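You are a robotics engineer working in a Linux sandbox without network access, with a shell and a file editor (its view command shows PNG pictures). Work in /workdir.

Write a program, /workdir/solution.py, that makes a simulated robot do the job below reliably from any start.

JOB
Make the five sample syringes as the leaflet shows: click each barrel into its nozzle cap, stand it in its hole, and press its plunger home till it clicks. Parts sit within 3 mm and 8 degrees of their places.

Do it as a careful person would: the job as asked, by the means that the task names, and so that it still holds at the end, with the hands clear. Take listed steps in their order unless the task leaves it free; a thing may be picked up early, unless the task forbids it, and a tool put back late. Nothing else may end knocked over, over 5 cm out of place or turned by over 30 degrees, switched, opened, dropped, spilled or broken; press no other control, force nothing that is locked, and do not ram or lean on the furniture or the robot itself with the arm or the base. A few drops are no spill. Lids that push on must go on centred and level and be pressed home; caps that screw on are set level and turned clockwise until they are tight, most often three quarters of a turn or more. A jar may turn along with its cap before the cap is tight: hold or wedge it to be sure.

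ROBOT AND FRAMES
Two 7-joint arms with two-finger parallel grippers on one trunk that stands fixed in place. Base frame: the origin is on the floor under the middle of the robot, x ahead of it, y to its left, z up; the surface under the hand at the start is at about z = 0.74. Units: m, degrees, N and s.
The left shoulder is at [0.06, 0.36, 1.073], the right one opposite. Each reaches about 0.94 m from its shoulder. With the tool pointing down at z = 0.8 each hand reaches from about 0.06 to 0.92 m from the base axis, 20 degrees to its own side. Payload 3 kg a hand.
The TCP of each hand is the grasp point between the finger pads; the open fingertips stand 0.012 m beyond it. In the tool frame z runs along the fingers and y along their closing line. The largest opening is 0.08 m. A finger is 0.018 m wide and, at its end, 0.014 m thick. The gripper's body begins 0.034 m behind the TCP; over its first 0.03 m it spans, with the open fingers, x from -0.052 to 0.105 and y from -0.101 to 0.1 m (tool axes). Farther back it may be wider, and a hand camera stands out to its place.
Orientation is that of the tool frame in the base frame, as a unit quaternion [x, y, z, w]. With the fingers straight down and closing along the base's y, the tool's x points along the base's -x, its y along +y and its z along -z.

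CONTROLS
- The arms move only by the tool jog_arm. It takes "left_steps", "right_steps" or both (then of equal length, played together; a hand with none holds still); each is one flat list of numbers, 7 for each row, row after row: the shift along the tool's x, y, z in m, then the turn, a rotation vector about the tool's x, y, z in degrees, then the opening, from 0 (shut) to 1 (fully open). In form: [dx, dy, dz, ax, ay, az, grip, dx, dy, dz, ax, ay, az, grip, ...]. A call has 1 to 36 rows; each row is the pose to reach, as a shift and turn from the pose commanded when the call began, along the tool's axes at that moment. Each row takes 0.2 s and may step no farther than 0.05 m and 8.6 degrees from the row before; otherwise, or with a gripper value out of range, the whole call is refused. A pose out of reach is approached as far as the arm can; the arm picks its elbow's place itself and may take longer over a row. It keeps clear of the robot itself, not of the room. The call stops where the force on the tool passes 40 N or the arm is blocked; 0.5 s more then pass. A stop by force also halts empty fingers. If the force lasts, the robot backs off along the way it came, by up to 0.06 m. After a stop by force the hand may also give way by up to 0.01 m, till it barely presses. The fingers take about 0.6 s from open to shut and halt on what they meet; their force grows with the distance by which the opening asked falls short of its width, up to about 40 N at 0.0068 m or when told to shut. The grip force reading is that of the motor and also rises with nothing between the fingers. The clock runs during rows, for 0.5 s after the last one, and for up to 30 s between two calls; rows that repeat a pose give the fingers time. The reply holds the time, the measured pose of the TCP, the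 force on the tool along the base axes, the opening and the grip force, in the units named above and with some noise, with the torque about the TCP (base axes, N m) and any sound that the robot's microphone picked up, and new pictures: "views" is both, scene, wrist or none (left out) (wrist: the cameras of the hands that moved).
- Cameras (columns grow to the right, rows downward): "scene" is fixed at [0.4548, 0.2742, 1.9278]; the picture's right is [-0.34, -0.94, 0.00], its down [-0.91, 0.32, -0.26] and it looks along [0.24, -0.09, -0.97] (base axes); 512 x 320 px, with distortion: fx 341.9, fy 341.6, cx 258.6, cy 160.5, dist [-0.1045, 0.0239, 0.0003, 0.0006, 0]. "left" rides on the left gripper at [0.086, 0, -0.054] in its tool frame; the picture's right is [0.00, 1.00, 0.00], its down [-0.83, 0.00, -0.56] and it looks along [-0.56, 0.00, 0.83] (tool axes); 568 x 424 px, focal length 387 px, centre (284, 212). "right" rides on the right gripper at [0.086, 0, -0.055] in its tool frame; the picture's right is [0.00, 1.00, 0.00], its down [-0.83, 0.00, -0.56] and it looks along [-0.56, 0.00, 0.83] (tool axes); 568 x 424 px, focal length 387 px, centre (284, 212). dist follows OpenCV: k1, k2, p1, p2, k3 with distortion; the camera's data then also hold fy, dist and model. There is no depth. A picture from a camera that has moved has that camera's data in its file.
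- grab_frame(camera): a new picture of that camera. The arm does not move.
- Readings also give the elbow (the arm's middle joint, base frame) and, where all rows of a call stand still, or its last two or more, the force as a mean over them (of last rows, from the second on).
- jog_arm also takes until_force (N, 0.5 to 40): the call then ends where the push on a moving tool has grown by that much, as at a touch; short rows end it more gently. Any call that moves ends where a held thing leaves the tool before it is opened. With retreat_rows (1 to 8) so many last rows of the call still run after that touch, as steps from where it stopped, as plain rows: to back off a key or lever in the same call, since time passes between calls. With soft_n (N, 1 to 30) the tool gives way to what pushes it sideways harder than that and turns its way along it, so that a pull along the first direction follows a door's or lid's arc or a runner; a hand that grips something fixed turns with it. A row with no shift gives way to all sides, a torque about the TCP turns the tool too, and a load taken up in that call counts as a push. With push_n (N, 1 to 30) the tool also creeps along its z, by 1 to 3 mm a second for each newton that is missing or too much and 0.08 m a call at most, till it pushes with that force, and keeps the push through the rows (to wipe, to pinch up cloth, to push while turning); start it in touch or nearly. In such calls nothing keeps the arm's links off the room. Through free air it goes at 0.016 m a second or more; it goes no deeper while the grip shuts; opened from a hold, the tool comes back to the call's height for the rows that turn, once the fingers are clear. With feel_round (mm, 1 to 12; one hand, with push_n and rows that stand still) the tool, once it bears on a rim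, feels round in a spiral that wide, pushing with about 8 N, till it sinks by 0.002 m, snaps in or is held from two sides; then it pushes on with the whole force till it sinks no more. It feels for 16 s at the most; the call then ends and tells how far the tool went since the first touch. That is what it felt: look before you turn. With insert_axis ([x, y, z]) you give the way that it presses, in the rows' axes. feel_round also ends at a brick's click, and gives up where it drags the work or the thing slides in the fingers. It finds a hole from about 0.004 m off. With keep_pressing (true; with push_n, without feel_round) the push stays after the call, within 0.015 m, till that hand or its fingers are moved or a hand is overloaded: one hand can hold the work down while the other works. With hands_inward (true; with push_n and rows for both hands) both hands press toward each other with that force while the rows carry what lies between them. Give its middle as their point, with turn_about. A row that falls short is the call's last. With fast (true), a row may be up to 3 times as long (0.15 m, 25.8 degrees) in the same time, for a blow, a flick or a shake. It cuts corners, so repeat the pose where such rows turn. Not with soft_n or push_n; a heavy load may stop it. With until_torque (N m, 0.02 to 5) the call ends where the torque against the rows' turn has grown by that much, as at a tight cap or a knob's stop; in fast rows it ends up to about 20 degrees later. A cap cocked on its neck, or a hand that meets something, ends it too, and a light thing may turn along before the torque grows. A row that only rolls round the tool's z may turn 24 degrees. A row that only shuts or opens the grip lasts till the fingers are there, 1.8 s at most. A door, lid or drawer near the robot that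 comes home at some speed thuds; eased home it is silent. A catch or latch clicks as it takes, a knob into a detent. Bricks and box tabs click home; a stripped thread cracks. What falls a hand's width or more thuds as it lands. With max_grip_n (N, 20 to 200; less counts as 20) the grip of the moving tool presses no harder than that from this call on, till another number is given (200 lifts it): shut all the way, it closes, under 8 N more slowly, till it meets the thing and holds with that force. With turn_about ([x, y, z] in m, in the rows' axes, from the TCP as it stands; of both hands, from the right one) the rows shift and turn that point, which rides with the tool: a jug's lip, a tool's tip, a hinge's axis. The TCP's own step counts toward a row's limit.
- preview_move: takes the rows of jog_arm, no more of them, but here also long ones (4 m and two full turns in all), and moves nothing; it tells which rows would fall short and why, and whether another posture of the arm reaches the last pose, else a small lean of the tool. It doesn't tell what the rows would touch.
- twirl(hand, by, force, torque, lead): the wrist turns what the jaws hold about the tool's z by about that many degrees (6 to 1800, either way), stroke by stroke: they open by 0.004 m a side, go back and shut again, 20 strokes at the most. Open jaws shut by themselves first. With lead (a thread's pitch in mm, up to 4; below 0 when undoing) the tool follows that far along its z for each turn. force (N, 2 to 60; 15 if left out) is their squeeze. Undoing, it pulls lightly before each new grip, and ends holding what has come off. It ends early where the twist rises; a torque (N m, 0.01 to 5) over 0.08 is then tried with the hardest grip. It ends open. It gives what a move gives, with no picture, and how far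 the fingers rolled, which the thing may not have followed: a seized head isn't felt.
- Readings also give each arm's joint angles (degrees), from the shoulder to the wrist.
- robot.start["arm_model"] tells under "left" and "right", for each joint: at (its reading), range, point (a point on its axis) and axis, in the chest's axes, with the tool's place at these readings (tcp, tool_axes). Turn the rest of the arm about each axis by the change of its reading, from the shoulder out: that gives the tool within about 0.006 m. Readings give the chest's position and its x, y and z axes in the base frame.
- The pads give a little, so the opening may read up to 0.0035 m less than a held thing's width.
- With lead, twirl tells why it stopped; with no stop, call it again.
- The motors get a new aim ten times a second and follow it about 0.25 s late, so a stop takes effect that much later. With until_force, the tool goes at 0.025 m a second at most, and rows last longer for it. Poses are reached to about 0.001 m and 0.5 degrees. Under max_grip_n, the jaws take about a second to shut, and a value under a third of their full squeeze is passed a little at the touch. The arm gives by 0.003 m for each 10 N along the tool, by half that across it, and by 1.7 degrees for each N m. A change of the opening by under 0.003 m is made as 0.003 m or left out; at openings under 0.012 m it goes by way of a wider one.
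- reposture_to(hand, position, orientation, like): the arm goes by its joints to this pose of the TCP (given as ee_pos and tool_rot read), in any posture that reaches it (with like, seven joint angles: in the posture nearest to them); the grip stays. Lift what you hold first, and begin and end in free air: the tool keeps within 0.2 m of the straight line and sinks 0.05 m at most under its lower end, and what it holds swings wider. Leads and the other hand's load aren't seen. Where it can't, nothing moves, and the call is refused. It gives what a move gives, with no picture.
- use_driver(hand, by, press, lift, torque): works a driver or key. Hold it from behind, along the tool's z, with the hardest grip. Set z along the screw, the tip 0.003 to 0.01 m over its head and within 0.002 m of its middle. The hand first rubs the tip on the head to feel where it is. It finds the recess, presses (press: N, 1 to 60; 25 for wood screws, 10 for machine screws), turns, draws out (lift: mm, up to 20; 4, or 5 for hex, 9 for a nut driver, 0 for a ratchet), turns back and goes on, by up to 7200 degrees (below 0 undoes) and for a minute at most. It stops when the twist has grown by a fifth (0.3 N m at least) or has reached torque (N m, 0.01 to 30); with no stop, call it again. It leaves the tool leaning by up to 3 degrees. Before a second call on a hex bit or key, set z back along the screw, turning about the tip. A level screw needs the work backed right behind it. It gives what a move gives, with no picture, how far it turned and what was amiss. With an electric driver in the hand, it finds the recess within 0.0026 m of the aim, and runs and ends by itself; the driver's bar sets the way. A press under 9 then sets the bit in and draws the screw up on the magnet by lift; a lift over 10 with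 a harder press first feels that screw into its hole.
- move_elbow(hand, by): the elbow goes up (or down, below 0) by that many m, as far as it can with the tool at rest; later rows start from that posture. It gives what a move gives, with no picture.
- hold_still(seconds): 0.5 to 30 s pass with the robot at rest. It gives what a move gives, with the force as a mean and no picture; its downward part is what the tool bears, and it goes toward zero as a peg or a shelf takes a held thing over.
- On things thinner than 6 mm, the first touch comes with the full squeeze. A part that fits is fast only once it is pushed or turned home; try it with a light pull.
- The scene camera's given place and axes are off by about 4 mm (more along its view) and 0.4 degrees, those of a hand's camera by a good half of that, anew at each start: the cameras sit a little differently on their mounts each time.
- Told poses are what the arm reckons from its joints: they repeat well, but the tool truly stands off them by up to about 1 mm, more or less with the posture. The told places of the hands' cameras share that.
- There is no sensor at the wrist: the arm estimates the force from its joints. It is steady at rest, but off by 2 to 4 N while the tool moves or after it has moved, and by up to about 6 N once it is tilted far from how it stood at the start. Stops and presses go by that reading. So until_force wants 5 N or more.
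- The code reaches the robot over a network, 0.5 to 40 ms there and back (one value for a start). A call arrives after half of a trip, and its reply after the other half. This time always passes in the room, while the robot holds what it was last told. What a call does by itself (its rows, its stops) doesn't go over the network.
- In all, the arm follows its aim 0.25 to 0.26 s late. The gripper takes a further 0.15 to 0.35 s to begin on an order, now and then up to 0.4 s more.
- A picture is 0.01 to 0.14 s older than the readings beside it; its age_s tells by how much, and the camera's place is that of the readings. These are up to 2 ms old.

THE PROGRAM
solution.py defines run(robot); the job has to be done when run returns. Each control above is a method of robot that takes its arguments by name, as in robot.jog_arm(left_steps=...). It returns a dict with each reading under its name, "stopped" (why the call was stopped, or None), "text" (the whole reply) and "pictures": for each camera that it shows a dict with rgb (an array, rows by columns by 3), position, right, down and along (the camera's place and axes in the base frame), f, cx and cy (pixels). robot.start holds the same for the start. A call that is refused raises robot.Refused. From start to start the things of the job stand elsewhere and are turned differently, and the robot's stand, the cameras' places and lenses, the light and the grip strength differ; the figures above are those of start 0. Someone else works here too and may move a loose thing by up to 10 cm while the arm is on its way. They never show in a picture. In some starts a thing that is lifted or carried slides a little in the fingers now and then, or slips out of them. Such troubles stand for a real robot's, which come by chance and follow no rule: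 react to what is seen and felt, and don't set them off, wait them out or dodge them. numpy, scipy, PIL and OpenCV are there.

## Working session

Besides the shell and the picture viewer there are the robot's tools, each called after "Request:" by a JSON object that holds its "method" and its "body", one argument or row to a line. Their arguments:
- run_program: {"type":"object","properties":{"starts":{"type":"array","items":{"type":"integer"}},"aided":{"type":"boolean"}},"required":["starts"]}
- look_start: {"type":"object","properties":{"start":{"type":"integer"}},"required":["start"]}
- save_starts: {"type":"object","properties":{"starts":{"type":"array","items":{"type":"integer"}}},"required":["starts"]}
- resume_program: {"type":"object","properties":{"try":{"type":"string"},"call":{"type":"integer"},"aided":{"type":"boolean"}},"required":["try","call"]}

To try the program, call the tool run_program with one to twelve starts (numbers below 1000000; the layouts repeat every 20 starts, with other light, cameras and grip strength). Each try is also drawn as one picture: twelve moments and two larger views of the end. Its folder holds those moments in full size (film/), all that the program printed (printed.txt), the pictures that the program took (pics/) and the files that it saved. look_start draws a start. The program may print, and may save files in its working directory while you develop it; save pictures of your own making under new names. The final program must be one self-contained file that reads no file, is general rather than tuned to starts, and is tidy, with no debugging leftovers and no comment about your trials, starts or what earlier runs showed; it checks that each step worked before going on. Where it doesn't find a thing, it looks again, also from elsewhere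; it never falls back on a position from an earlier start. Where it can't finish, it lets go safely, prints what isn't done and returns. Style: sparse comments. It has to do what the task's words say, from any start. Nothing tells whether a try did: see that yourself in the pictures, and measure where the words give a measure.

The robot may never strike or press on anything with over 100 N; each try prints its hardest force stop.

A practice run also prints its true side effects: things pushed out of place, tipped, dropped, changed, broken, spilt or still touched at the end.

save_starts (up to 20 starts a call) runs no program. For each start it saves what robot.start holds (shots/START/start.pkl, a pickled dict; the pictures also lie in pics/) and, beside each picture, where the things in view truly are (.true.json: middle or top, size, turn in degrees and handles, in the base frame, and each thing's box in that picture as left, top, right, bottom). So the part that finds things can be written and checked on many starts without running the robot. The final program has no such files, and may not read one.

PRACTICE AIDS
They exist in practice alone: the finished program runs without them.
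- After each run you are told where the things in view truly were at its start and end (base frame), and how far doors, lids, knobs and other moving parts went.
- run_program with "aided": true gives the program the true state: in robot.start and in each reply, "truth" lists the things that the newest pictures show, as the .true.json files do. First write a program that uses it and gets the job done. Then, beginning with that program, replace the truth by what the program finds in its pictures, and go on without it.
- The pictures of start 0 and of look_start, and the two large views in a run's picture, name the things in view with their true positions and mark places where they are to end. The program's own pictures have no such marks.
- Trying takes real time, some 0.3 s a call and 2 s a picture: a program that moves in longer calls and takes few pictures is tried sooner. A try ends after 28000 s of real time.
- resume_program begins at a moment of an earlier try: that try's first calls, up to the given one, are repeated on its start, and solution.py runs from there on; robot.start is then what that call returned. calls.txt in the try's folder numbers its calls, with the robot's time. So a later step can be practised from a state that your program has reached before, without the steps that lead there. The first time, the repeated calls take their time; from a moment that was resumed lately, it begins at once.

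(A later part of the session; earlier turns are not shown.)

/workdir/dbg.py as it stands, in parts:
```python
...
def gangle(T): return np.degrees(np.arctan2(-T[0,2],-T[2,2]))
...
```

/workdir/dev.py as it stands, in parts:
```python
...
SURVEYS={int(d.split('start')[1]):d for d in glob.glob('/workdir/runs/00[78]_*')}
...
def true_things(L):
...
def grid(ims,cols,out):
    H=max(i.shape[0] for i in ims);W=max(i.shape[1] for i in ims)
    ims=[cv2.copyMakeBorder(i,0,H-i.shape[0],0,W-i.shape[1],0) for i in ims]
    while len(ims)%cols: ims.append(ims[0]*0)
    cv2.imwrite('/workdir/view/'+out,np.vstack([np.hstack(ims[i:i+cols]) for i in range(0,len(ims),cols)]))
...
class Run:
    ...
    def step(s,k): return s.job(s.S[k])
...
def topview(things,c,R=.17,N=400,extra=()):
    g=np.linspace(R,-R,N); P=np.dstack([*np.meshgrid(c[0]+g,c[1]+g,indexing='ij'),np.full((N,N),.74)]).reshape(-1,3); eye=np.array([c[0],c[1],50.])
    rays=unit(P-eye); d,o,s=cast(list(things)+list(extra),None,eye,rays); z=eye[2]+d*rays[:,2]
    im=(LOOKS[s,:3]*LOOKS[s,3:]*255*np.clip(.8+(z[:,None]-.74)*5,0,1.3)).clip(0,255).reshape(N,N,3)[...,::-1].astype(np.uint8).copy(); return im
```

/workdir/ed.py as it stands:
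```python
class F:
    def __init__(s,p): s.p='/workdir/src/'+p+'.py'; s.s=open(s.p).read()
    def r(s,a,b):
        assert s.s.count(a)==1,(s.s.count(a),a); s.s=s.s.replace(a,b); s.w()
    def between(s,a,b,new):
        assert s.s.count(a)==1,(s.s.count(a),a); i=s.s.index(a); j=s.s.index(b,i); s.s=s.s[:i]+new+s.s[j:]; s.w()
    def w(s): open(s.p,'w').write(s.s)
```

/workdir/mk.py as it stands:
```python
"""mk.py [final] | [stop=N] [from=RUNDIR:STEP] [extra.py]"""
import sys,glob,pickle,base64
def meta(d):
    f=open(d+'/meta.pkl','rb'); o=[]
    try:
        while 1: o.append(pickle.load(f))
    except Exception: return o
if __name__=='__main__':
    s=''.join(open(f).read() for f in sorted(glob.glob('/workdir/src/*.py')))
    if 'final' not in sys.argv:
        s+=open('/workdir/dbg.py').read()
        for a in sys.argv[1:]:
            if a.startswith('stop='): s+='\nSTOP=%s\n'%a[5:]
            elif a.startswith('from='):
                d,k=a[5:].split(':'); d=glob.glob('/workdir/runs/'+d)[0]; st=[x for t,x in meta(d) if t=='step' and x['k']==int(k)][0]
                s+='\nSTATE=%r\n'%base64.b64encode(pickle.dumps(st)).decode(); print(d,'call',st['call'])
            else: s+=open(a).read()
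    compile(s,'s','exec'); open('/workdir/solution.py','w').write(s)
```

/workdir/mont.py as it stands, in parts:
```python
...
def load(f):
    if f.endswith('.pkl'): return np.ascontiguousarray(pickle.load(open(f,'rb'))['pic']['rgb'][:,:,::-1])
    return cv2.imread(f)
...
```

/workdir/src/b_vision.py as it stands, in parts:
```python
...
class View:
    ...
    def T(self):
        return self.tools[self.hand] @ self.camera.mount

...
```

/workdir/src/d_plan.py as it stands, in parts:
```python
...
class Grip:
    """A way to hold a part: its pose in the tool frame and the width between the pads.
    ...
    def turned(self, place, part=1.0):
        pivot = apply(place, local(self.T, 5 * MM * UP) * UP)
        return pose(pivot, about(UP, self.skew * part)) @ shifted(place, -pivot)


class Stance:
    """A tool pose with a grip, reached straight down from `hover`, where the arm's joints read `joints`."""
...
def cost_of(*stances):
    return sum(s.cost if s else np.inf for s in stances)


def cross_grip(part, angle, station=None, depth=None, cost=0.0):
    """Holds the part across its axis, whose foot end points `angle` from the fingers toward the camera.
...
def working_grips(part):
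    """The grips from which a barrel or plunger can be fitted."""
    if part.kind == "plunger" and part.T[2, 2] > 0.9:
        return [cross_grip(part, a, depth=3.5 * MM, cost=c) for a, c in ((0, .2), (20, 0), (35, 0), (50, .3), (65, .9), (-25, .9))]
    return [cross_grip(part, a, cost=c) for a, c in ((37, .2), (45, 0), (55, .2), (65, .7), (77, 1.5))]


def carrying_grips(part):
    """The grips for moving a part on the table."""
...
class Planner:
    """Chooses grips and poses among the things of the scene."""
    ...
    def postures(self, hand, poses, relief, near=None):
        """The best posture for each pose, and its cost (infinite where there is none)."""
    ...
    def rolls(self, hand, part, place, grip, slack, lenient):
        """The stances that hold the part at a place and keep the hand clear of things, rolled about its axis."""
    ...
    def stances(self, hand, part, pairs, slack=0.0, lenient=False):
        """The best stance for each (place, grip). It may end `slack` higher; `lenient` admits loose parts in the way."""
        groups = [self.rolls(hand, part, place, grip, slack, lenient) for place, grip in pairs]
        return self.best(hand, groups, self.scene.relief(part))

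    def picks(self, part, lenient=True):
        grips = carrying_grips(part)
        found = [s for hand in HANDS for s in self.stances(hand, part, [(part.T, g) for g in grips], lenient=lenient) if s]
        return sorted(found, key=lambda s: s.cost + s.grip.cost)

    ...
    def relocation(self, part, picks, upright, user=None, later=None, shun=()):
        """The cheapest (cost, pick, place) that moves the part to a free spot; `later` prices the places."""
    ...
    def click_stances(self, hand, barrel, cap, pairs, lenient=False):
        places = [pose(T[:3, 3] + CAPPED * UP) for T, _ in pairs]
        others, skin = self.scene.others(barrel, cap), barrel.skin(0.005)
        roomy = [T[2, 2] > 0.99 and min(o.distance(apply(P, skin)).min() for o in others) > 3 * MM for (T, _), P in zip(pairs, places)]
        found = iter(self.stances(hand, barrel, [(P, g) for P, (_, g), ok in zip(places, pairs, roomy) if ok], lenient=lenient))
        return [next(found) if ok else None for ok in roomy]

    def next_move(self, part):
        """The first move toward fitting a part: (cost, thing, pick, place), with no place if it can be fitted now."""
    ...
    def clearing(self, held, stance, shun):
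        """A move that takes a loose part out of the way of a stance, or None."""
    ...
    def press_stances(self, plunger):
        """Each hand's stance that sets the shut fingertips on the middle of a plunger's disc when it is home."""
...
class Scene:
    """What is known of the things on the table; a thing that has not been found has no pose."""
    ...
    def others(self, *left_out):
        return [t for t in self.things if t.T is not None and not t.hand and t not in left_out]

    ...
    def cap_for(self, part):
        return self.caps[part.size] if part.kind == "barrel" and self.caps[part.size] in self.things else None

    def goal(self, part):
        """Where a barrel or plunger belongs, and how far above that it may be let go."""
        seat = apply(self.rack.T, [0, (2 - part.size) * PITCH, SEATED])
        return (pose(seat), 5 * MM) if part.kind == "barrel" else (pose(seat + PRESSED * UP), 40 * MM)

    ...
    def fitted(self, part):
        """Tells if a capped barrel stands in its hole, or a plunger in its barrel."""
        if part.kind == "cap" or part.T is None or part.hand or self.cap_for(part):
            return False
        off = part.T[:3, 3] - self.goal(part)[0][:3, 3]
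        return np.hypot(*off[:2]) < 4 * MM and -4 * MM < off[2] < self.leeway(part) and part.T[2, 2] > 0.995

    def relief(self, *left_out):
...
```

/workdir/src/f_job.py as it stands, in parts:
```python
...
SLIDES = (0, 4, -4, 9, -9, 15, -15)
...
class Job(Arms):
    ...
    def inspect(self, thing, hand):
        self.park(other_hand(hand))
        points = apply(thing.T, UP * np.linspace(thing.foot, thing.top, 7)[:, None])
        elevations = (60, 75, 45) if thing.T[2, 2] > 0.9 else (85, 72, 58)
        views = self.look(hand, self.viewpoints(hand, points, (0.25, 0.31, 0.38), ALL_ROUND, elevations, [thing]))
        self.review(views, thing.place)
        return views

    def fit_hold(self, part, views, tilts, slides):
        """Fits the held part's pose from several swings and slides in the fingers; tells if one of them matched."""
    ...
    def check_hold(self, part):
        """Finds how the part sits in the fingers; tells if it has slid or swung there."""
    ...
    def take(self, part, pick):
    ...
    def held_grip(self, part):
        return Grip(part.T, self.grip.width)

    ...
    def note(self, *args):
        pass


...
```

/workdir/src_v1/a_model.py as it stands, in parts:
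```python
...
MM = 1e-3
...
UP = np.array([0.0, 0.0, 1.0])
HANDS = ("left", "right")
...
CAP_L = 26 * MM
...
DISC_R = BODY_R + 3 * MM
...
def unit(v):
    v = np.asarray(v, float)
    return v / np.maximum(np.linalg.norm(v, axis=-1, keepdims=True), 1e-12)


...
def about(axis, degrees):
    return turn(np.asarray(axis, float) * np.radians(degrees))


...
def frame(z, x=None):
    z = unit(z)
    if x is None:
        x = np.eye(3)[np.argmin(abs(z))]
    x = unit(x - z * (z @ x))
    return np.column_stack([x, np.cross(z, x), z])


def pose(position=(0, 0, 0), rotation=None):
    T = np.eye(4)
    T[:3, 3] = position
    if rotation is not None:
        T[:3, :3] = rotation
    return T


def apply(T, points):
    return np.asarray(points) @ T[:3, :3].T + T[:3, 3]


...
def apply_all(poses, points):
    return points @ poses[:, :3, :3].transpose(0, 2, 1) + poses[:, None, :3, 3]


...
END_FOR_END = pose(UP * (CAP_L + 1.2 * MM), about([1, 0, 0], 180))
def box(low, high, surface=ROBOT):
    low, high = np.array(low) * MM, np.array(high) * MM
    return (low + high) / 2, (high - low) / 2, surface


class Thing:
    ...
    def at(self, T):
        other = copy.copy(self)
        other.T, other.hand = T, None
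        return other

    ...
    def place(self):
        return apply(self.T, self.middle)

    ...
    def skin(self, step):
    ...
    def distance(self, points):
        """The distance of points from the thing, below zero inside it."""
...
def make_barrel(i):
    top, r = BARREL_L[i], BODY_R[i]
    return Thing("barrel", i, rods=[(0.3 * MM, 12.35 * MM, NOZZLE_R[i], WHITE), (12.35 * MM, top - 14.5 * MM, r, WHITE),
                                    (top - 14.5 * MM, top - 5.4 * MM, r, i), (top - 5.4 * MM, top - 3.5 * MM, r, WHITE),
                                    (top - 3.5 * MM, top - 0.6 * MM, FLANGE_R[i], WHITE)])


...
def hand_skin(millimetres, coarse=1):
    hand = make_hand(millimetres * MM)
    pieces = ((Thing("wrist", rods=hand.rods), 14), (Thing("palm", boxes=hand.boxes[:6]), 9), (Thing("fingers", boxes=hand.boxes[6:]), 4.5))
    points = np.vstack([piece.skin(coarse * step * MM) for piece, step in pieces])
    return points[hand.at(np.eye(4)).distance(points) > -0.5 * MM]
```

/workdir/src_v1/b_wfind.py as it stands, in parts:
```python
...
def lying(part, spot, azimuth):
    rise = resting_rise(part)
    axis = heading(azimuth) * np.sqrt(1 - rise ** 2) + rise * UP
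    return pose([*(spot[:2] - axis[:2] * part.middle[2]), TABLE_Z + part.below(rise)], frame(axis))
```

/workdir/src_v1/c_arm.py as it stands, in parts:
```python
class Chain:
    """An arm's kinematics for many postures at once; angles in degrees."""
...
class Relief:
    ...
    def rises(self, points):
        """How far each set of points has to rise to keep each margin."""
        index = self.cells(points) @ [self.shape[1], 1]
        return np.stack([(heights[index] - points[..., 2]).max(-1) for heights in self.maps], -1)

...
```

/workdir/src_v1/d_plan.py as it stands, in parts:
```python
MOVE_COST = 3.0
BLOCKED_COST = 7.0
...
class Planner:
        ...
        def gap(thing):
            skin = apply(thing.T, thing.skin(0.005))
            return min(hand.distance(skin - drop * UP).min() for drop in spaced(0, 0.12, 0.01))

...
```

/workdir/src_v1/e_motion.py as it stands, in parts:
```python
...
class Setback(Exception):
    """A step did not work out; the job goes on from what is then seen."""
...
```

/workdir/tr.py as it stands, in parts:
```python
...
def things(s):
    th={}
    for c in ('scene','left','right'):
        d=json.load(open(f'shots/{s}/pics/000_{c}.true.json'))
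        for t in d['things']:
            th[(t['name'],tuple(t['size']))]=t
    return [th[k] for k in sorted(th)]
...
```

```bash
cd /workdir && cat > e.py <<'E'
from ed import F
f=F('f_job')
f.r('''        if quality > 0.38:
            part.T = T
        return quality > 0.38''','''        if quality > 0.33:
            part.T = T
        return quality > 0.33''')
f.r('''        if not self.fit_hold(part, views, [0], SLIDES):
            grasp''','''        if not self.fit_hold(part, views, [0], [0]):
            grasp''')
f=F('d_plan')
f.r('''        axis = place[:3, 2]
        steep = abs(axis[2]) > 0.5
        opening = 2 * max(r for _, _, r, _ in part.rods) + (13 if slack else 7) * MM if steep else grip.width + (10 if grip.pinch else 7) * MM
''','''        place = grip.turned(place)
        axis, skew = place[:3, 2], np.radians(abs(grip.skew))
        if abs(axis[2]) > 0.5:
            opening = 2 * max(r for _, _, r, _ in part.rods) + (13 if slack else 7) * MM
        else:
            opening = (grip.width + (10 if grip.pinch else 7) * MM) / np.cos(skew) + 18 * MM * np.tan(skew)
''')
f.between('''    def picks(self''','''    def free_places''','''    def picks(self, part, lenient=True):
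        """The stances that take a part off the table, best first."""
        grips, found = carrying_grips(part), []
        for skews in ([0], [15, -15, 30, -30, 42, -42] * (abs(part.T[2, 2]) < 0.5)):
            if all(s.cost > MOVE_COST + 1 for s in found):
                tried = [Grip(g.T, g.width, g.cost + abs(skew) / 15, skew) for g in grips for skew in skews]
                pairs = [(part.T, g) for g in tried if not g.skew or self.turns_freely(part, g)]
                found += [s for hand in HANDS for s in self.stances(hand, part, pairs, lenient=lenient) if s]
        return sorted(found, key=lambda s: s.cost + s.grip.cost)

    def turns_freely(self, part, grip):
        points = apply_all(np.array([grip.turned(part.T, k / 3) for k in range(4)]), part.skin(0.008))
        gaps = [o.distance(points).min(1) for o in self.scene.others(part) if o.distance(part.place) < 0.15]
        return all(gap.min() > min(gap[0] - 2 * MM, 2 * MM) for gap in gaps)

''')
f.r('''[15, -15, 30, -30, 42, -42] * (abs(part.T[2, 2]) < 0.5))''','''SKEWS if abs(part.T[2, 2]) < 0.5 else [])''')
f.r('''BLOCKED_COST = 7.0
''','''BLOCKED_COST = 7.0
SKEWS = (15, -15, 30, -30, 42, -42)
''')
f.r('''[(T, s.grip) for (T, _), s in pairs]''','''[(T, Grip(s.grip.T, s.grip.width)) for (T, _), s in pairs]''')
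f.r('''                if min(o.distance(points).min() for o in others) > 0.008 and points[:, 0].min() > low[0] + 0.015 and costs[k] < np.inf:
                    places.append((T, costs[k]))
''','''                inland = min((points[:, :2] - low).min(), (high - points[:, :2]).min())
                if min(o.distance(points).min() for o in others) > 0.008 and inland > 0.018 and costs[k] < np.inf:
                    places.append((T, costs[k] + (not upright) * 5 * np.exp(-inland / 0.025)))
''')
f.r('''        costs = 2 * np.exp(-room / 0.03) + 3 * np.exp((low[0] - spots[:, 0]) / 0.03) + 12''','''        inland = np.minimum(spots[:, :2] - low, high - spots[:, :2]).min(1)
        costs = 2 * np.exp(-room / 0.03) + 3 * np.exp(-inland / 0.035) + 12''')
f=F('e_motion')
f.r('''        crowding =''','''        costs[self.scene.relief().rises(apply_all(poses, hand_skin(80, 2)))[:, -1] > 0] = np.inf
        crowding =''')
f.r('[[0.42, 0.42, 1.1], [0.34, 0.54, 1.12], [0.2, 0.6, 1.1]]','[[0.42, 0.42, 1.1], [0.34, 0.54, 1.12], [0.35, 0.46, 1.12], [0.26, 0.62, 1.12]]')
E
python e.py; cat > tplan.py <<'E'
from dev import *
import sys
np.set_printoptions(precision=2)
def scene_of(s):
    if s not in SURVEYS: return Run(f'014_start{s}').step(0).scene
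    sc=Scene({}); F=pickle.load(open(f'view/found{s}.pkl','rb')); TR=true_things([t for n in range(16) for t in pickle.load(open(f'{SURVEYS[s]}/s{n:02d}.pkl','rb'))['truth']])
    for t in sc.things: t.T=F.get(str(t)) if str(t) in F else TR[str(t)].T
    sc.unexplored=[]; return sc
def planner_of(s):
    st=pickle.load(open(f'shots/{s}/start.pkl','rb')); C={h:Chain(st['arm_model'][h],pose(st['chest position'])) for h in HANDS}
    P=Planner(scene_of(s),C); P.by={str(t):t for t in P.scene.things}; return P
def gname(s): return '%s%s%.0f%s'%(s.hand[0].upper(),'p' if abs(s.grip.T[1,2])>.5 else '',np.degrees(np.arctan2(-s.grip.T[0,2],-s.grip.T[2,2])),'/%d'%s.grip.skew if s.grip.skew else '')
E
cat > t2.py <<'E'
from tplan import *
ims=[]
for s,name in ((5,'30 ml barrel'),(17,'20 ml barrel'),(3,'5 ml barrel'),(11,'20 ml barrel'),(16,'5 ml barrel'),(11,'30 ml cap'),(16,'20 ml cap'),(19,'5 ml barrel'),(0,'10 ml cap'),(1,'5 ml plunger'),(13,'20 ml plunger')):
    P=planner_of(s); p=P.by[name]; t0=time.time(); pk=P.picks(p)
    print(s,name,p.place,p.T[:3,2],'%.1fs'%(time.time()-t0),*['%s(%.1f)'%(gname(x),x.cost+x.grip.cost) for x in pk[:9]])
    ims.append(topview(P.scene.known,p.place,R=.13,N=260))
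grid(ims,6,'a.png')
E
python t2.py
```

```text
5 30 ml barrel [0.81 0.21 0.76] [ 0.75 -0.66  0.05] 1.5s
17 20 ml barrel [0.89 0.26 0.75] [ 0.58 -0.81  0.05] 1.4s Lp-180/-42(7.1)
3 5 ml barrel [0.73 0.3  0.75] [-0.96 -0.27  0.08] 1.1s Lp-180/-15(4.8) Lp-180/-15(4.9) L90/15(6.4) L-90/15(6.4)
11 20 ml barrel [0.79 0.15 0.75] [ 0.38 -0.92  0.05] 0.5s Lp-180(4.2) Lp-180(4.2)
16 5 ml barrel [ 0.78 -0.    0.75] [ 0.35 -0.93  0.08] 1.2s
11 30 ml cap [0.72 0.34 0.75] [0.08 1.   0.  ] 1.1s Lp-180/-42(13.3)
16 20 ml cap [0.66 0.12 0.75] [ 0.85 -0.53  0.  ] 0.8s L-115/42(10.0) R-115/42(10.0) L-115/30(12.0) R-115/30(12.0) R-125/30(13.4) L-125/30(13.5)
19 5 ml barrel [0.74 0.07 0.78] [ 0.04 -0.17  0.98] 0.6s L37(12.8) R37(12.9)
0 10 ml cap [0.88 0.04 0.75] [0. 0. 1.] 0.6s
1 5 ml plunger [0.74 0.05 0.78] [0. 0. 1.] 0.3s L0(2.6) R0(3.3)
13 20 ml plunger [0.83 0.08 0.8 ] [0. 0. 1.] 0.3s L20(0.3) L35(0.4) R35(1.0) L50(1.2) L-25(1.2) R50(1.3) L65(7.4) R65(7.7)
```

View /workdir/view/a.png

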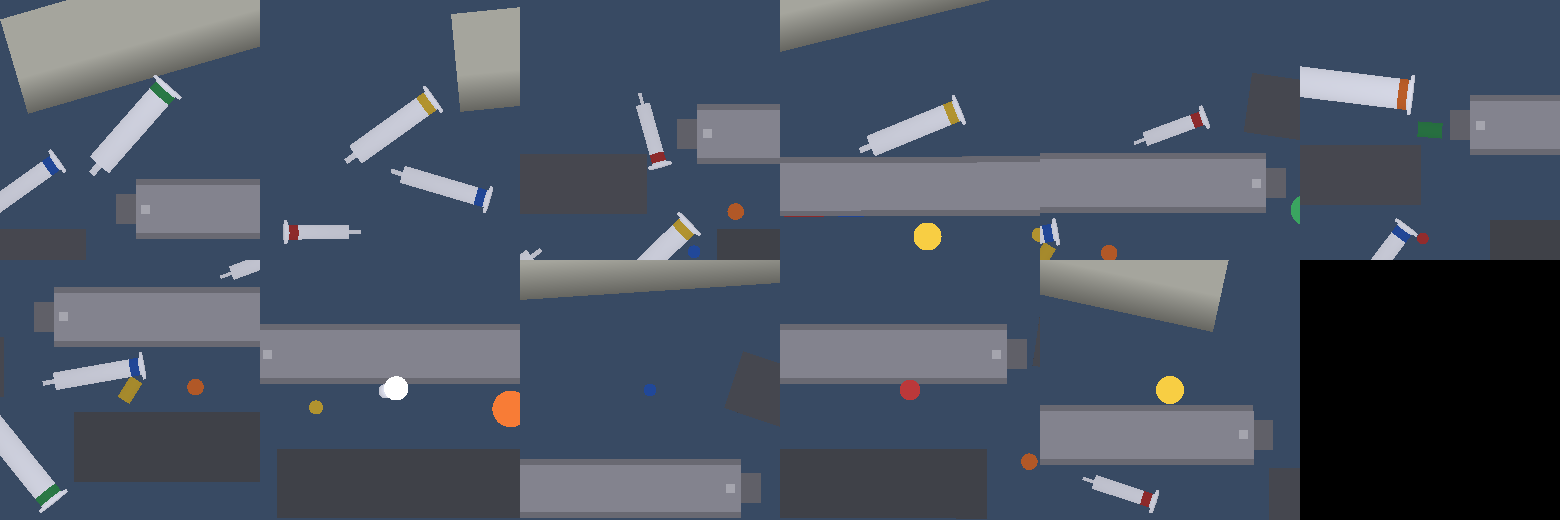

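```bash
cd /workdir && cat > t2.py <<'E'
from tplan import *
for s,name in ((5,'30 ml barrel'),(16,'5 ml barrel'),(17,'20 ml barrel'),(0,'10 ml cap'),(11,'30 ml cap')):
    P=planner_of(s); p=P.by[name]; print(s,name)
    for g in carrying_grips(p):
      for sk in (0,)+SKEWS*int(p.T[2,2]<.5):
        g2=Grip(g.T,g.width,0,sk); r=P.rolls('left',p,p.T,g2,0,True)
        if r: print('  ',g.endwise,round(gangle(g.T)),sk,P.turns_freely(p,g2),len(r),[(round(x.cost,1),round(np.degrees(np.arccos(-x.T[2,2])))) for x in r[:5]],P.postures('left',np.array([x.T for x in r]),P.scene.relief(p))[1][:5],(r[0].hover-r[0].T)[2,3].round(3))
E
python t2.py
```

```text
5 30 ml barrel
   False 90 42 False 1 [(np.float64(0.8), 3)] [0.12] 0.173
16 5 ml barrel
   True -180 -15 True 2 [(np.float64(0.5), 5), (np.float64(0.5), 16)] [inf inf] 0.052
   True -180 -30 True 2 [(np.float64(0.5), 5), (np.float64(1.0), 16)] [inf inf] 0.048
   True -180 -42 True 2 [(np.float64(1.0), 5), (np.float64(2.4), 16)] [inf inf] 0.076
   True -180 0 True 1 [(np.float64(2.4), 30)] [inf] 0.093
   True -180 -15 True 3 [(np.float64(0.5), 5), (np.float64(0.5), 30), (np.float64(0.5), 16)] [inf inf inf] 0.052
   True -180 -30 True 3 [(np.float64(0.5), 5), (np.float64(2.4), 30), (np.float64(0.5), 16)] [inf inf inf] 0.048
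   True -180 -42 True 3 [(np.float64(1.0), 5), (np.float64(5.2), 30), (np.float64(2.4), 16)] [inf inf inf] 0.076
17 20 ml barrel
   False 90 0 True 1 [(np.float64(0.8), 3)] [inf] 0.112
   False 90 15 True 1 [(np.float64(5.0), 3)] [inf] 0.107
   False 90 -15 True 1 [(np.float64(5.0), 3)] [inf] 0.107
   False 90 30 True 1 [(np.float64(5.0), 3)] [inf] 0.046
   False 90 -30 True 1 [(np.float64(2.2), 3)] [inf] 0.069
   False 90 42 True 1 [(np.float64(0.3), 3)] [inf] 0.049
   False 90 -42 True 1 [(np.float64(0.3), 3)] [inf] 0.048
   False 90 0 True 1 [(np.float64(0.8), 3)] [inf] 0.112
   False 90 15 True 1 [(np.float64(0.3), 3)] [inf] 0.121
   False 90 -15 True 1 [(np.float64(0.8), 3)] [inf] 0.118
   False 90 30 True 1 [(np.float64(0.3), 3)] [inf] 0.078
   False 90 -30 True 1 [(np.float64(5.0), 3)] [inf] 0.094
   False 90 42 False 1 [(np.float64(2.2), 3)] [inf] 0.097
   False 90 -42 True 1 [(np.float64(7.1), 3)] [inf] 0.24
   False 90 0 True 1 [(np.float64(2.2), 3)] [inf] 0.147
   False 90 -15 True 1 [(np.float64(2.2), 3)] [inf] 0.13
   False 90 -30 True 1 [(np.float64(2.2), 3)] [inf] 0.241
   False -90 -15 True 1 [(np.float64(5.0), 3)] [inf] 0.107
   False -90 30 True 1 [(np.float64(5.0), 3)] [inf] 0.21
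   False -90 -30 True 1 [(np.float64(2.2), 3)] [inf] 0.069
   False -90 42 True 1 [(np.float64(0.3), 3)] [inf] 0.046
   False -90 -42 True 1 [(np.float64(0.3), 3)] [inf] 0.048
   False -90 -30 True 1 [(np.float64(5.0), 3)] [inf] 0.094
   False -90 42 False 1 [(np.float64(0.1), 3)] [inf] 0.228
   False -90 -42 True 1 [(np.float64(7.1), 3)] [inf] 0.24
   False -90 -30 True 1 [(np.float64(0.8), 3)] [inf] 0.241
   False -90 42 False 1 [(np.float64(2.2), 3)] [inf] 0.227
   False 60 -15 True 1 [(np.float64(7.3), 27)] [inf] 0.178
   True -180 42 False 1 [(np.float64(0.4), 30)] [inf] 0.222
   True -180 -42 True 2 [(np.float64(2.4), 45), (np.float64(8.1), 60)] [0.37 1.96] 0.151
   True -180 15 True 1 [(np.float64(5.3), 60)] [inf] 0.265
   True -180 30 False 2 [(np.float64(0.4), 60), (np.float64(1.0), 45)] [inf inf] 0.234
   True -180 42 False 3 [(np.float64(0.4), 60), (np.float64(0.3), 45), (np.float64(0.4), 30)] [inf inf inf] 0.179
0 10 ml cap
   False 0 0 True 10 [(np.float64(0.8), 0), (np.float64(0.8), 0), (np.float64(0.8), 0), (np.float64(2.2), 0), (np.float64(2.2), 0)] [inf inf inf inf inf] 0.084
   False 0 0 True 10 [(np.float64(0.8), 0), (np.float64(0.8), 0), (np.float64(0.8), 0), (np.float64(0.8), 0), (np.float64(0.3), 0)] [inf inf inf inf inf] 0.078
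   False 25 0 True 2 [(np.float64(0.8), 25), (np.float64(5.0), 25)] [inf inf] 0.086
   False -25 0 True 3 [(np.float64(0.3), 25), (np.float64(0.3), 25), (np.float64(0.3), 25)] [inf inf inf] 0.065
   False -25 0 True 4 [(np.float64(0.8), 25), (np.float64(0.3), 25), (np.float64(0.3), 25), (np.float64(0.3), 25)] [inf inf inf inf] 0.089
11 30 ml cap
   True -180 -42 True 1 [(np.float64(9.2), 15)] [0.33] 0.093
```

```bash
cd /workdir && cat > e.py <<'E'
from ed import F
f=F('d_plan')
f.r('SKEWS = (15, -15, 30, -30, 42, -42)\n','')
f.r('''class Planner:''','''def awkward_grips(part):
    """More ways to take a part that is hemmed in."""
    if part.T[2, 2] < 0.5:
        grips = [cross_grip(part, side * a, s * part.top, cost=abs(s - 0.55) + abs(a - 90) / 100)
                 for side in (1, -1) for a in range(50, 131, 8) for s in (0.33, 0.55, 0.75)]
        grips += [g for g in carrying_grips(part) if g.endwise]
        return [Grip(g.T, g.width, g.cost + abs(skew) / 14, skew) for g in grips for skew in range(-42, 43, 14)]
    angles = range(-78, 79, 6)
    if part.kind == "plunger":
        return [Grip(cross_grip(part, a, part.top - 1.3 * MM, 6 * MM).T, 2 * DISC_R[part.size], 2.5) for a in angles]
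    return [cross_grip(part, a, 0.021 if part.kind == "cap" else None, 7 * MM, 1) for a in angles]


class Planner:''')
f.between('''        grips, found = carrying_grips(part), []''','''        return sorted(found''','''        found = []
        for grips in (carrying_grips, awkward_grips):
            if all(s.cost > MOVE_COST + 1 for s in found):
                pairs = [(part.T, g) for g in grips(part)]
                found += [s for hand in HANDS for s in self.stances(hand, part, pairs, lenient=lenient)
                          if s and (not s.grip.skew or self.turns_freely(part, s.grip))]
''')
f.r('''        poses = np.array([pose(place[:3, 3], frame(axis, np.array([1e-3, 0, -1])) @ about(UP, a)) for a in range(0, 360, 15)])
        poses = poses @ np.linalg.inv(held)
        outward = unit(place[:2, 3] - self.chains[hand].points[0, :2])
        poses = poses[(abs(poses[:, 2, 1]) < 0.27) & (poses[:, 2, 2] < -0.15) & (poses[:, :2, 2] @ outward > -0.6)]
''','''        poses = pose(place[:3, 3], frame(axis, np.array([1e-3, 0, -1]))) @ ROLLS[::1 if grip.endwise else 3 if steep else 2] @ np.linalg.inv(held)
        outward = unit(place[:2, 3] - self.chains[hand].points[0, :2])
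        poses = poses[(abs(poses[:, 2, 1]) < 0.28) & (poses[:, 2, 2] < -0.15) & (poses[:, :2, 2] @ outward > -0.6)
                      & self.chains[hand].spans(poses)]
''')
f.r('''        if abs(axis[2]) > 0.5:
''','''        steep = abs(axis[2]) > 0.5
        if steep:
''')
f.r('''np.flatnonzero(np.linalg.norm(poses[:, :3, 3] - 0.207 * poses[:, :3, 2] - chain.points[0], axis=1) < 0.81)''','np.flatnonzero(chain.spans(poses))')
f.r('''BLOCKED_COST = 7.0
''','''BLOCKED_COST = 7.0
ROLLS = np.array([pose(rotation=about(UP, a)) for a in range(0, 360, 4)])
''')
f=F('c_arm')
f.r('''    def postures(self''','''    def spans(self, targets):
        """Tells for which tool poses the wrist lies within the arm's length."""
        return np.linalg.norm(targets[:, :3, 3] - 0.207 * targets[:, :3, 2] - self.points[0], axis=1) < 0.81

    def postures(self''')
E
python e.py;  cat > t2.py <<'E'
from tplan import *
for s,name in ((5,'30 ml barrel'),(17,'20 ml barrel'),(3,'5 ml barrel'),(11,'20 ml barrel'),(16,'5 ml barrel'),(11,'30 ml cap'),(16,'20 ml cap'),(19,'5 ml barrel'),(0,'10 ml cap'),(1,'5 ml plunger'),(13,'20 ml plunger')):
    P=planner_of(s); p=P.by[name]; t0=time.time(); pk=P.picks(p)
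    print(s,name,'%.1fs'%(time.time()-t0),*['%s(%.1f)'%(gname(x),x.cost+x.grip.cost) for x in pk[:9]])
E
python t2.py
```

```text
5 30 ml barrel 2.5s Lp-180/-14(4.9) Lp-180/-28(6.2) Lp-180/-28(8.7)
17 20 ml barrel 1.8s L-114(2.4) L114(2.5) L-130(2.5) L-130(3.4) L-122(3.4) L-130/14(3.5) L-122/14(3.5) L106(3.7) L-122(3.7)
3 5 ml barrel 2.7s L98/14(2.3) L-98/14(2.3) L-114/14(2.5) L114/14(2.5) L106/14(2.5) L-106/14(2.5) L-114(2.7) L114(2.7) L-106(3.0)
11 20 ml barrel 0.3s Lp-180(3.2) Lp-180(3.2)
16 5 ml barrel 3.1s Rp-180/-14(4.3) Rp-180/-14(4.3) Rp-180/-28(5.9) Rp-180/-28(6.0)
11 30 ml cap 2.1s L82/14(6.5) L82/28(10.3) L74/42(11.6) L74/28(11.8) L82/42(12.0) L90/42(12.5) L74/42(12.9) L74/42(13.1) Lp-180/-42(13.4)
16 20 ml cap 3.3s L-98/42(5.4) L106/42(5.5) R-98/42(5.5) L-106/42(5.5) R-106/42(5.5) R106/42(5.6) L98/42(8.2) R98/42(8.3) L-114/42(8.4)
19 5 ml barrel 1.1s L-66(11.0) R-66(11.0) R-72(11.0) L-72(11.0)
0 10 ml cap 0.6s
1 5 ml plunger 0.5s L0(2.6) R0(3.3)
13 20 ml plunger 0.4s L20(0.3) L35(0.4) R35(1.0) L-25(1.2) L50(1.3) R50(1.4) L65(4.6) R65(5.0)
```

```bash
cd /workdir && cat > e.py <<'E'
from ed import F
f=F('d_plan')
f.between('''        for thing in sorted((t for t in self.scene.loose if t is not held''','''    def press_stances''','''        in_way = sorted((t for t in self.scene.loose if t is not held and gap(t) < 6 * MM), key=gap)
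        return next(filter(None, (self.removal(t, shun, False) for t in in_way)), None)

    def removal(self, thing, shun, lenient):
        """A move toward getting a part to an open spot away from the rack and the points to shun, or None."""
        upright = thing.kind != "barrel" and thing.T[2, 2] > 0.9
        _, pick, place = self.relocation(thing, self.picks(thing, lenient), upright, shun=shun + [self.scene.rack.place])
        return pick and (self.clearing(thing, pick, [thing.place]) if pick.blocked else (thing, pick, place))

    def access(self, thing):
        """What it costs to take a part, or to click into a cap, with the other loose parts out of the way."""
        stances = self.picks(thing)
        if thing.kind == "cap":
            barrel = make_barrel(thing.size)
            stances += [s for hand in HANDS for s in self.click_stances(hand, barrel, thing, [(thing.T, g) for g in working_grips(barrel)], True) if s]
        return min((s.cost + s.grip.cost - BLOCKED_COST * s.blocked for s in stances), default=np.inf)

    def shut_in(self, thing):
        """Tells if a loose part will be much harder to get at once the syringes stand in the rack."""
        scene, key = self.scene, (thing, *thing.place.round(2))
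        if key not in self.verdicts:
            future = copy.copy(scene)
            future.unexplored = [p.at(scene.goal(p)[0]) for p in scene.barrels + scene.plungers * (thing.kind == "plunger")
                                 if thing.kind == "plunger" or p.size != thing.size]
            later = Planner(future, self.chains).access(thing) if scene.rack.distance(thing.place) < 0.15 else 0
            self.verdicts[key] = later > 3.5 and later > self.access(thing) + 1.5
        return self.verdicts[key]

    def choose(self, parts, current):
        """The next move toward fitting one of the parts, with that part: (part, thing, pick, place), or None."""
        scene = self.scene
        urgent = [t for t in scene.loose if self.shut_in(t) and any(p.size == t.size for p in parts)]
        for thing in urgent:
            move = self.removal(thing, [], True)
            if move:
                return thing, *move

        def urgency(part):
            return part is not current, min(scene.rack.distance(t.place) for t in (part, scene.cap_for(part) or part))

        best, choice = np.inf, None
        for group in ([p for p in parts if any(t.size == p.size for t in urgent)], parts):
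            for part in sorted(group, key=urgency):
                cost, *move = self.next_move(part)
                if cost < best:
                    best, choice = cost, (part, *move)
                if best < 3 * MOVE_COST:
                    break
            if choice:
                break
        return choice

''')
f.r('''        self.failures = []
''','''        self.failures, self.verdicts = [], {}
''')
f=F('f_job')
f.between('''        """Takes up one of the parts or''','''    def step(self''','''        """Takes up one of the parts, or something that has to be moved for it."""
        choice = self.planner.choose(parts, self.current)
        if not choice:
            self.current = parts[0]
            self.inspect(parts[0], "left" if parts[0].place[1] > 0 else "right")
            self.setbacks[parts[0].size] += 3
            raise Setback(f"there is no way to take the {parts[0]}")
        self.current, thing, pick, self.destination = choice
        self.note('plan', (pick.cost, *choice[1:]))
        self.take(thing, pick)

''')
E
python e.py; cat >> tplan.py <<'E'
def dry(P):
    sc=P.scene; o=[]; cur=None
    for parts in(sc.barrels,sc.plungers):
        for n in range(25):
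            todo=[p for p in parts if not sc.fitted(p)]
            if not todo: break
            c=P.choose(todo,cur)
            if not c: o.append(f'STUCK {[str(p) for p in todo]}'); break
            cur,t,pick,place=c
            o.append(f'{t.kind[0]}{t.size}:{gname(pick)}({pick.cost:.0f})'+('' if place is None else '>%.2f,%.2f'%tuple(place[:2,3])+'^'*int(place[2,2]>.9)))
            if place is None:
                if sc.cap_for(t): sc.things.remove(sc.cap_for(t))
                t.T=sc.goal(t)[0]
                if t.kind=='plunger' and min(x.cost for x in P.press_stances(t))>2: o[-1]+='PRESS?'
            else: t.T=place
    return o
if __name__=='__main__':
  for s in map(int,sys.argv[1:]):
    t0=time.time(); o=dry(planner_of(s)); print(s,'%.0fs'%(time.time()-t0),*o,flush=True)
E
export OMP_NUM_THREADS=1; (python tplan.py 0 1 3 5 11 2 4 6 7 8 > p1.txt 2>&1 & python tplan.py 13 16 17 19 9 10 12 14 15 18 > p2.txt 2>&1; wait); cat p1.txt p2.txt
```

```text
0 43s b1:L55(0) b4:L90(0)>0.63,0.53 b4:L37(0) b0:Lp-180(1)>0.70,0.63 b0:L45(0) b3:L90(0)>0.63,0.54 b3:L45(0) b2:Lp-180(0)>0.75,0.59 b2:L37(0) p4:R20(0) p0:L20(0) p1:R35(0) p2:L20(0) p3:R35(0)
1 40s b4:Lp-180(0)>0.68,0.45 b4:L45(1) b2:L77(0) b3:L37(0) b1:L-90(0)>0.71,0.62 b1:L37(0) b0:L-90(0)>0.68,0.61 b0:L45(0) p0:L-24(1)>0.66,0.65^ p0:L20(0) p3:L20(0) p1:R35(1) p2:R35(0) p4:R20(0)
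3 38s b0:L-98/14(1)>0.60,0.50 b0:L55(0) b2:L90(1)>0.63,0.49 b2:L45(0) b4:L-90(0)>0.84,0.48 b4:L55(1) b1:L37(0) b3:L-90(0)>0.73,0.64 b3:L45(0) p2:L20(0) p4:R20(0) p0:R35(0) p1:R35(0) p3:R20(0)
5 69s p0:R0(1)>0.76,-0.30^ b3:Lp-180/-14(3)>0.78,0.59 b3:L45(1) b1:L90(1)>0.61,0.54 b1:L45(0) b2:L37(0) b4:L-90(0)>0.74,0.59 b4:L45(0) c0:L0(3)>0.61,0.59^ b0:L-90(0)>0.72,0.56 b0:L45(1) p3:R20(0) p0:R20(0) p1:R20(0) p2:R20(0) p4:R20(0)
11 156s b2:Lp-180(2)>0.73,0.70 b2:L45(0) b4:L-90(0)>0.74,0.70 b4:L37(0) b0:L-90(2)>0.63,0.66 b0:L45(0) b1:L90(0)>0.64,0.65 b1:L37(0) c3:L82/28(3)>0.77,0.39 c3:L90(0)>0.77,0.39 c3:L90(0)>0.77,0.39 c3:L90(0)>0.77,0.39 c3:L90(0)>0.77,0.39 c3:L90(0)>0.77,0.39 c3:L90(0)>0.77,0.39 c3:L90(0)>0.77,0.39 c3:L90(0)>0.77,0.39 c3:L90(0)>0.77,0.39 c3:L90(0)>0.77,0.39 c3:L90(0)>0.77,0.39 c3:L90(0)>0.77,0.39 c3:L90(0)>0.77,0.39 c3:L90(0)>0.77,0.39 c3:L90(0)>0.77,0.39 c3:L90(0)>0.77,0.39 p2:L20(0) p4:R20(0) p1:R35(0) p3:R20(0) p0:R50(0)
2 25s b4:L55(1) b2:Lp-180(1)>0.72,0.54 b2:L45(0) b3:Lp-180(0)>0.73,0.60 b3:L37(0) b1:L-90(0)>0.64,0.55 b1:L37(0) b0:L45(1) p0:L0(0) p2:R20(0) p4:R20(0) p1:R20(0) p3:R20(0)
4 26s b4:L90(0)>0.70,0.42 b4:L45(0) b1:L55(2) b2:L-90(1)>0.69,0.41 b2:L37(0) b0:Lp-180(1)>0.68,0.40 b0:L37(0) b3:L45(0) p4:R20(0) p0:R35(1) p3:R20(0) p2:R20(0) p1:R20(0)
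6 28s b4:Rp-180(1)>0.80,-0.43 b4:R45(0) b2:Lp-180(1)>0.60,0.43 b2:L37(1) b0:L45(1) b3:L-90(0)>0.73,0.55 b3:L37(0) b1:L65(1) p0:R20(0) p4:R20(0) p1:R20(0) p2:R20(0) p3:R20(0)
7 23s b0:Lp-180(1)>0.76,0.40 b0:L45(0) b3:L90(1)>0.76,0.38 b3:L37(1) b2:L55(0) c4:R0(1)>0.76,-0.31^ b4:R55(0) b1:L55(1) p4:R20(0) p1:R20(0) p0:R20(0) p3:R20(0) p2:R20(0)
8 23s b2:Lp-180(0)>0.76,0.57 b2:L65(1) b3:L65(2) b4:L-90(0)>0.74,0.70 b4:L45(0) b1:L45(0) b0:L-90(0)>0.63,0.66 b0:L45(0) p0:L0(1) p2:R35(0) p4:L20(0) p3:L20(0) p1:R35(0)
13 63s p2:L20(0)>0.66,0.67^ b4:L37(1) b1:Lp-180(0)>0.69,0.46 b1:L45(1) b3:L90(1)>0.68,0.43 b3:L55(1) b2:L-90(0)>0.71,0.29 b2:L37(0) b0:Lp-180(1)>0.68,0.32 b0:L37(0) p0:L20(0) p4:R35(0) p1:L50(1) p3:R35(0) p2:L20(0)
16 217s b0:Rp-180/-14(2)>0.71,-0.47 b0:R90(0)>0.73,-0.54 b0:R45(1) b1:Rp-180(1)>0.77,-0.41 b1:R45(1) b4:L90(0)>0.58,0.48 b4:L45(0) b3:L-90(0)>0.73,0.59 b3:L45(0) c2:L106/28(1)>0.61,0.61 c2:L90(0)>0.61,0.61 c2:L90(0)>0.61,0.61 c2:L90(0)>0.61,0.61 c2:L90(0)>0.61,0.61 c2:L90(0)>0.61,0.61 c2:L90(0)>0.61,0.61 c2:L90(0)>0.61,0.61 c2:L90(0)>0.61,0.61 c2:L90(0)>0.61,0.61 c2:L90(0)>0.61,0.61 c2:L90(0)>0.61,0.61 c2:L90(0)>0.61,0.61 c2:L90(0)>0.61,0.61 c2:L90(0)>0.61,0.61 c2:L90(0)>0.61,0.61 p3:R20(0) p0:L20(0) p1:R20(0) p2:L35(0) p4:R20(0)
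17 25s b2:L-114(2)>0.75,0.44 b2:L45(0) b3:L-90(0)>0.76,0.36 b3:L37(0) b1:L65(2) b4:L37(1) b0:L-90(0)>0.61,0.46 b0:L45(0) p4:R0(1) p3:L35(0) p2:R20(0) p0:R20(0) p1:R20(0)
19 75s b2:L77(1) b1:L90(1)>0.72,0.53 b1:L45(1) b4:L55(3) b3:L-90(0)>0.78,0.60 b3:L45(0) c0:R6(1)>0.59,-0.02^ p4:R20(0)>0.75,-0.48^ b0:L-66(3)>0.75,0.58 b0:L45(0) p2:R35(0) p0:L20(0) p3:R20(0) p1:R35(0) p4:R20(0)
9 19s b1:L65(1) b0:L-90(1)>0.67,0.53 b0:L45(0) b4:L-90(0)>0.79,0.54 b4:L45(0) b3:L90(0)>0.78,0.54 b3:L37(0) b2:L-90(1)>0.69,0.50 b2:L37(0) p3:R20(0) p4:R20(0) p0:R35(0) p2:R35(0) p1:R20(0)
10 25s b3:L65(1) b1:Lp-180(1)>0.77,0.53 b1:L45(0) b0:Lp-180(1)>0.67,0.58 b0:L45(0) b4:L45(0) b2:L-90(1)>0.77,0.57 b2:L37(0) p4:R20(0) p0:L20(0) p1:R35(0) p3:R20(0) p2:R20(0)
12 16s b1:L45(2) b4:L65(1) b2:L-90(1)>0.66,0.58 b2:L37(0) b0:L45(3) b3:L-90(1)>0.60,0.56 b3:L45(0) p2:R35(0) p3:R20(0) p4:R20(0) p0:L35(1) p1:R35(0)
14 31s b0:Lp-180(1)>0.67,0.63 b0:L37(0) b1:Lp-180(0)>0.69,0.60 b1:L45(0) b3:Lp-180(0)>0.69,0.59 b3:L45(0) b4:L90(0)>0.63,0.47 b4:L45(0) b2:L-90(1)>0.69,0.60 b2:L37(0) p2:L20(0) p0:L35(0) p4:R20(0) p1:R35(0) p3:R35(0)
15 13s b1:L45(0) b3:L90(0)>0.74,0.24 b3:L45(1) b4:L45(0) b0:L45(0) b2:L37(0) p4:R20(0) p3:R20(1) p0:R20(0) p1:R20(0) p2:R20(0)
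18 45s b2:L77(2) b3:L55(1) b1:Lp-180(1)>0.70,0.65 b1:L37(0) b4:L45(1) b0:L77(2)>0.81,0.59 b0:L55(0) p4:R20(0) p2:L20(0) p0:R20(0)>0.58,-0.10^ p0:L20(0) p3:L20(0) p1:R35(0)
```

```bash
cd /workdir && cat > e.py <<'E'
from ed import F
f=F('a_model')
f.r('box((78, -14, -80), (114, 14, -44)), box((20, -8, -98), (90, 8, -62))]','box((78, -14, -80), (101, 14, -44)), box((101, -14, -78), (114, 14, -52)), box((20, -8, -98), (90, 8, -62))]')
f.r('hand.boxes[:6]','hand.boxes[:-6]'); f.r('hand.boxes[6:]','hand.boxes[-6:]')
f=F('d_plan')
f.between('''    The closing fingers turn''','''    def turned''','''    The closing fingers turn a lying part on the table by `skew`, so that the hand can stand askew to it.
    When it is let go on the table, the part tips over into the pose `rest`.
    """

    def __init__(self, T, width, cost=0.0, skew=0, rest=None):
        self.T, self.width, self.cost, self.skew = T, width, cost, skew
        self.rest = T if rest is None else rest
        self.endwise = abs(T[1, 2]) > 0.5
        self.pinch = width < 6 * MM

    def resting(self):
        return Grip(self.rest, self.width)

    def tipping(self, angle):
        """The same grip for a part that is set on its foot's edge and tips to that angle from the fingers."""
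        return Grip(self.T, self.width, self.cost, rest=pose(self.T[:3, 3], frame(-about([0, 1, 0], angle)[:, 2])))

''')
f.between('''        slanted = [cross_grip''','''        grips += [cross_grip(part, a, CAP_L / 2''','''        if part.T[2, 2] < -0.9:
            laying = [cross_grip(part, a, 0.018, 0.006).tipping(rest) for a, rest in ((28, 48), (-48, -68))]
            return [Grip(g.T @ END_FOR_END, g.width, rest=g.rest @ END_FOR_END) for g in laying]
        if not grips:
            grips = [cross_grip(part, a, s, cost=0.5).tipping(rest) for a, s, rest in ((44, 0.011, 32), (-62, 0.014, -52))]
''')
f.r('(T, Grip(s.grip.T, s.grip.width))','(T, s.grip.resting())')
f=F('f_job')
f.between('''        hand, place = part.hand, self.destination
''','''        self.attempt = put.T''','''        hand, place = part.hand, self.destination
        self.check_hold(part)
        grip = self.held_grip(part)
        put = None if place is None else self.planner.stances(hand, part, [(place, grip.resting())])[0]
        for upright, tried in [(True, grip)] * (part.kind != "barrel") + [(False, g) for g in (grip, grip.tipping(48), grip.tipping(-68))]:
            if not put:
                place = self.planner.relocation(part, [Stance(hand, tried, self.tools[hand], 0, 0, 0, False)], upright)[2]
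                put = None if place is None else self.planner.stances(hand, part, [(place, tried.resting())])[0]
        if not put:
            raise Setback(f"there is no room to put the {part} down")
''')
f.r('''        return Grip(part.T, self.grip.width)
''','''        return Grip(part.T, self.grip.width, rest=part.T @ np.linalg.inv(self.grip.T) @ self.grip.rest)
''')
f.r('if self.grip.endwise:','if self.grip.endwise or part.kind == "cap":')
f.r('''        self.note('plan',''','''        self.setbacks[self.current.size] += 0.5 * (self.destination is not None)
        self.note('plan',''')
f.r('MAX_SETBACKS = 9','MAX_SETBACKS = 12')
f.r('MAX_STEPS = 110','MAX_STEPS = 160')
f.r('self.setbacks[parts[0].size] += 3','self.setbacks[parts[0].size] += 4')
E
python e.py; cat > t2.py <<'E'
from tplan import *
rng=np.random.default_rng(0)
for k in range(8):
    P=planner_of(15); sc=P.scene; i=k%5; cap=sc.caps[i]
    cap.T=lying(cap,cap.place,rng.uniform(0,360)) if k<6 else cap.T@END_FOR_END
    o=[]; t0=time.time()
    for n in range(5):
        c,t,pick,place=P.next_move(sc.barrels[i])
        if t is None: o.append('STUCK'); break
        o.append(f'{t.kind[0]}{t.size}:{gname(pick)}({c:.0f})'+('' if place is None else '>%.2f,%.2f'%tuple(place[:2,3])+'^'*int(place[2,2]>.9)))
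        if place is None: break
        t.T=place
    print(k,*o,'%.0fs'%(time.time()-t0),flush=True)
E
export OMP_NUM_THREADS=1; (python t2.py > p1.txt 2>&1 & python tplan.py 11 16 > p2.txt 2>&1; wait); cat p1.txt p2.txt
```

```text
Still running in the background as job /tmp/bash_jobs.1000/1bd929ac7485 (pid 3901).
```

```bash
cd /workdir && cat p1.txt p2.txt; kill -- -$(cat /tmp/bash_jobs.1000/1bd929ac7485/pid); cat > t2.py <<'E'
from tplan import *
P=planner_of(15); sc=P.scene
for i in (0,4):
  cap=sc.caps[i]; U=pose([.6,.5,.74]); cap.T=lying(cap,np.array([.6,.5,.74]),90); sc.things=[sc.rack,cap]
  for g in carrying_grips(cap)[:2]:
    for T,gg in ((cap.T,g),(U,g.resting())):
        held = pose(gg.T[:3, 3], frame(gg.T[:3, 2], np.array([1e-3, 0, 1])))
        W=pose(T[:3, 3], frame(T[:3,2], np.array([1e-3, 0, -1])))@np.linalg.inv(held); sk=hand_skin(20); z=apply(W,sk)[:,2]
        print(i,round(gangle(gg.T)),(z.min()-.74)*1e3,sk[z.argmin()]*1e3,len(P.rolls('left',cap,T,gg,0,False)),cost_of(P.stances('left',cap,[(T,gg)])[0]))
E
python t2.py
```

```text
0 c0:Lp-180/-28(16)>0.75,0.36 c0:Lp-180(13)>0.75,0.36 c0:Lp-180(13)>0.75,0.36 c0:Lp-180(13)>0.75,0.36 c0:Lp-180(13)>0.75,0.36 134s
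1 c1:Lp-180(12)>0.75,0.36 c1:Lp-180(11)>0.75,0.36 c1:Lp-180(11)>0.75,0.36 c1:Lp-180(11)>0.75,0.36 c1:Lp-180(11)>0.75,0.36 59s
2 c2:R-90(13)>0.68,0.07 c2:L-62(7)>0.73,0.36^ b2:L45(1) 14s
3 c3:L90(16)>0.72,0.36 c3:L-62(13)>0.66,0.15^ b3:L-90(6)>0.73,0.30 b3:L55(2) 57s
4 c4:Lp-180/-14(14)>0.73,0.34 c4:Lp-180(12)>0.73,0.34 c4:Lp-180(12)>0.73,0.34 c4:Lp-180(12)>0.73,0.34 c4:Lp-180(12)>0.73,0.34 99s
5 c0:Lp-180/42(16)>0.72,0.35 c0:Lp-180(13)>0.72,0.35 c0:Lp-180(13)>0.72,0.35 c0:Lp-180(13)>0.72,0.35 c0:Lp-180(13)>0.72,0.35 127s
6 c1:L-152(12)>0.73,0.34 c1:L-90(11)>0.75,0.35 c1:L-90(11)>0.75,0.35 c1:L-90(11)>0.75,0.35 c1:L-90(11)>0.75,0.35 79s
11 238s b2:Lp-180(2)>0.73,0.70 b2:L45(0) b4:L-90(0)>0.74,0.70 b4:L37(0) b0:L-90(2)>0.63,0.66 b0:L45(0) b1:L90(0)>0.64,0.65 b1:L45(0) c3:L82/28(3)>0.77,0.39 c3:L90(0)>0.77,0.39 c3:L90(0)>0.77,0.39 c3:L90(0)>0.77,0.39 c3:L90(0)>0.77,0.39 c3:L90(0)>0.77,0.39 c3:L90(0)>0.77,0.39 c3:L90(0)>0.77,0.39 c3:L90(0)>0.77,0.39 c3:L90(0)>0.77,0.39 c3:L90(0)>0.77,0.39 c3:L90(0)>0.77,0.39 c3:L90(0)>0.77,0.39 c3:L90(0)>0.77,0.39 c3:L90(0)>0.77,0.39 c3:L90(0)>0.77,0.39 c3:L90(0)>0.77,0.39 p2:L20(0) p4:R20(0) p1:R35(0) p3:R20(0) p0:R50(0)
16 118s b0:Rp-180/-14(2)>0.71,-0.47 b0:R90(0)>0.73,-0.54 b0:R45(1) b1:Rp-180(1)>0.77,-0.41 b1:R45(1) b4:L90(0)>0.58,0.48 b4:L45(0) b3:L-90(0)>0.73,0.59 b3:L45(0) c2:L106/28(1)>0.61,0.61 c2:L-62(1)>0.61,0.59^ b2:Lp-180(0)>0.74,0.55 b2:L37(1) p3:R20(0) p0:L20(0) p1:R20(0) p2:R20(0) p4:R20(0)
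0 44 1.9755019372486027 [-9.  24.5 12. ] 0 inf
0 32 7.827390486053409 [114. -14. -52.] 30 0.12419689969650725
0 -62 1.9755019372486027 [  9.  -24.5  12. ] 1 0.11749677322653132
0 -52 6.318119109458453 [-52. -17. -42.] 19 0.1960834659530578
4 44 1.9755031622475938 [-9.  24.5 12. ] 1 inf
4 32 4.836398188342583 [114. -14. -52.] 30 0.124430770328438
4 -62 1.9755031622475938 [  9.  -24.5  12. ] 1 0.11745549664594743
4 -52 4.609783726082117 [-52. -17. -42.] 19 0.1964813618420635
```

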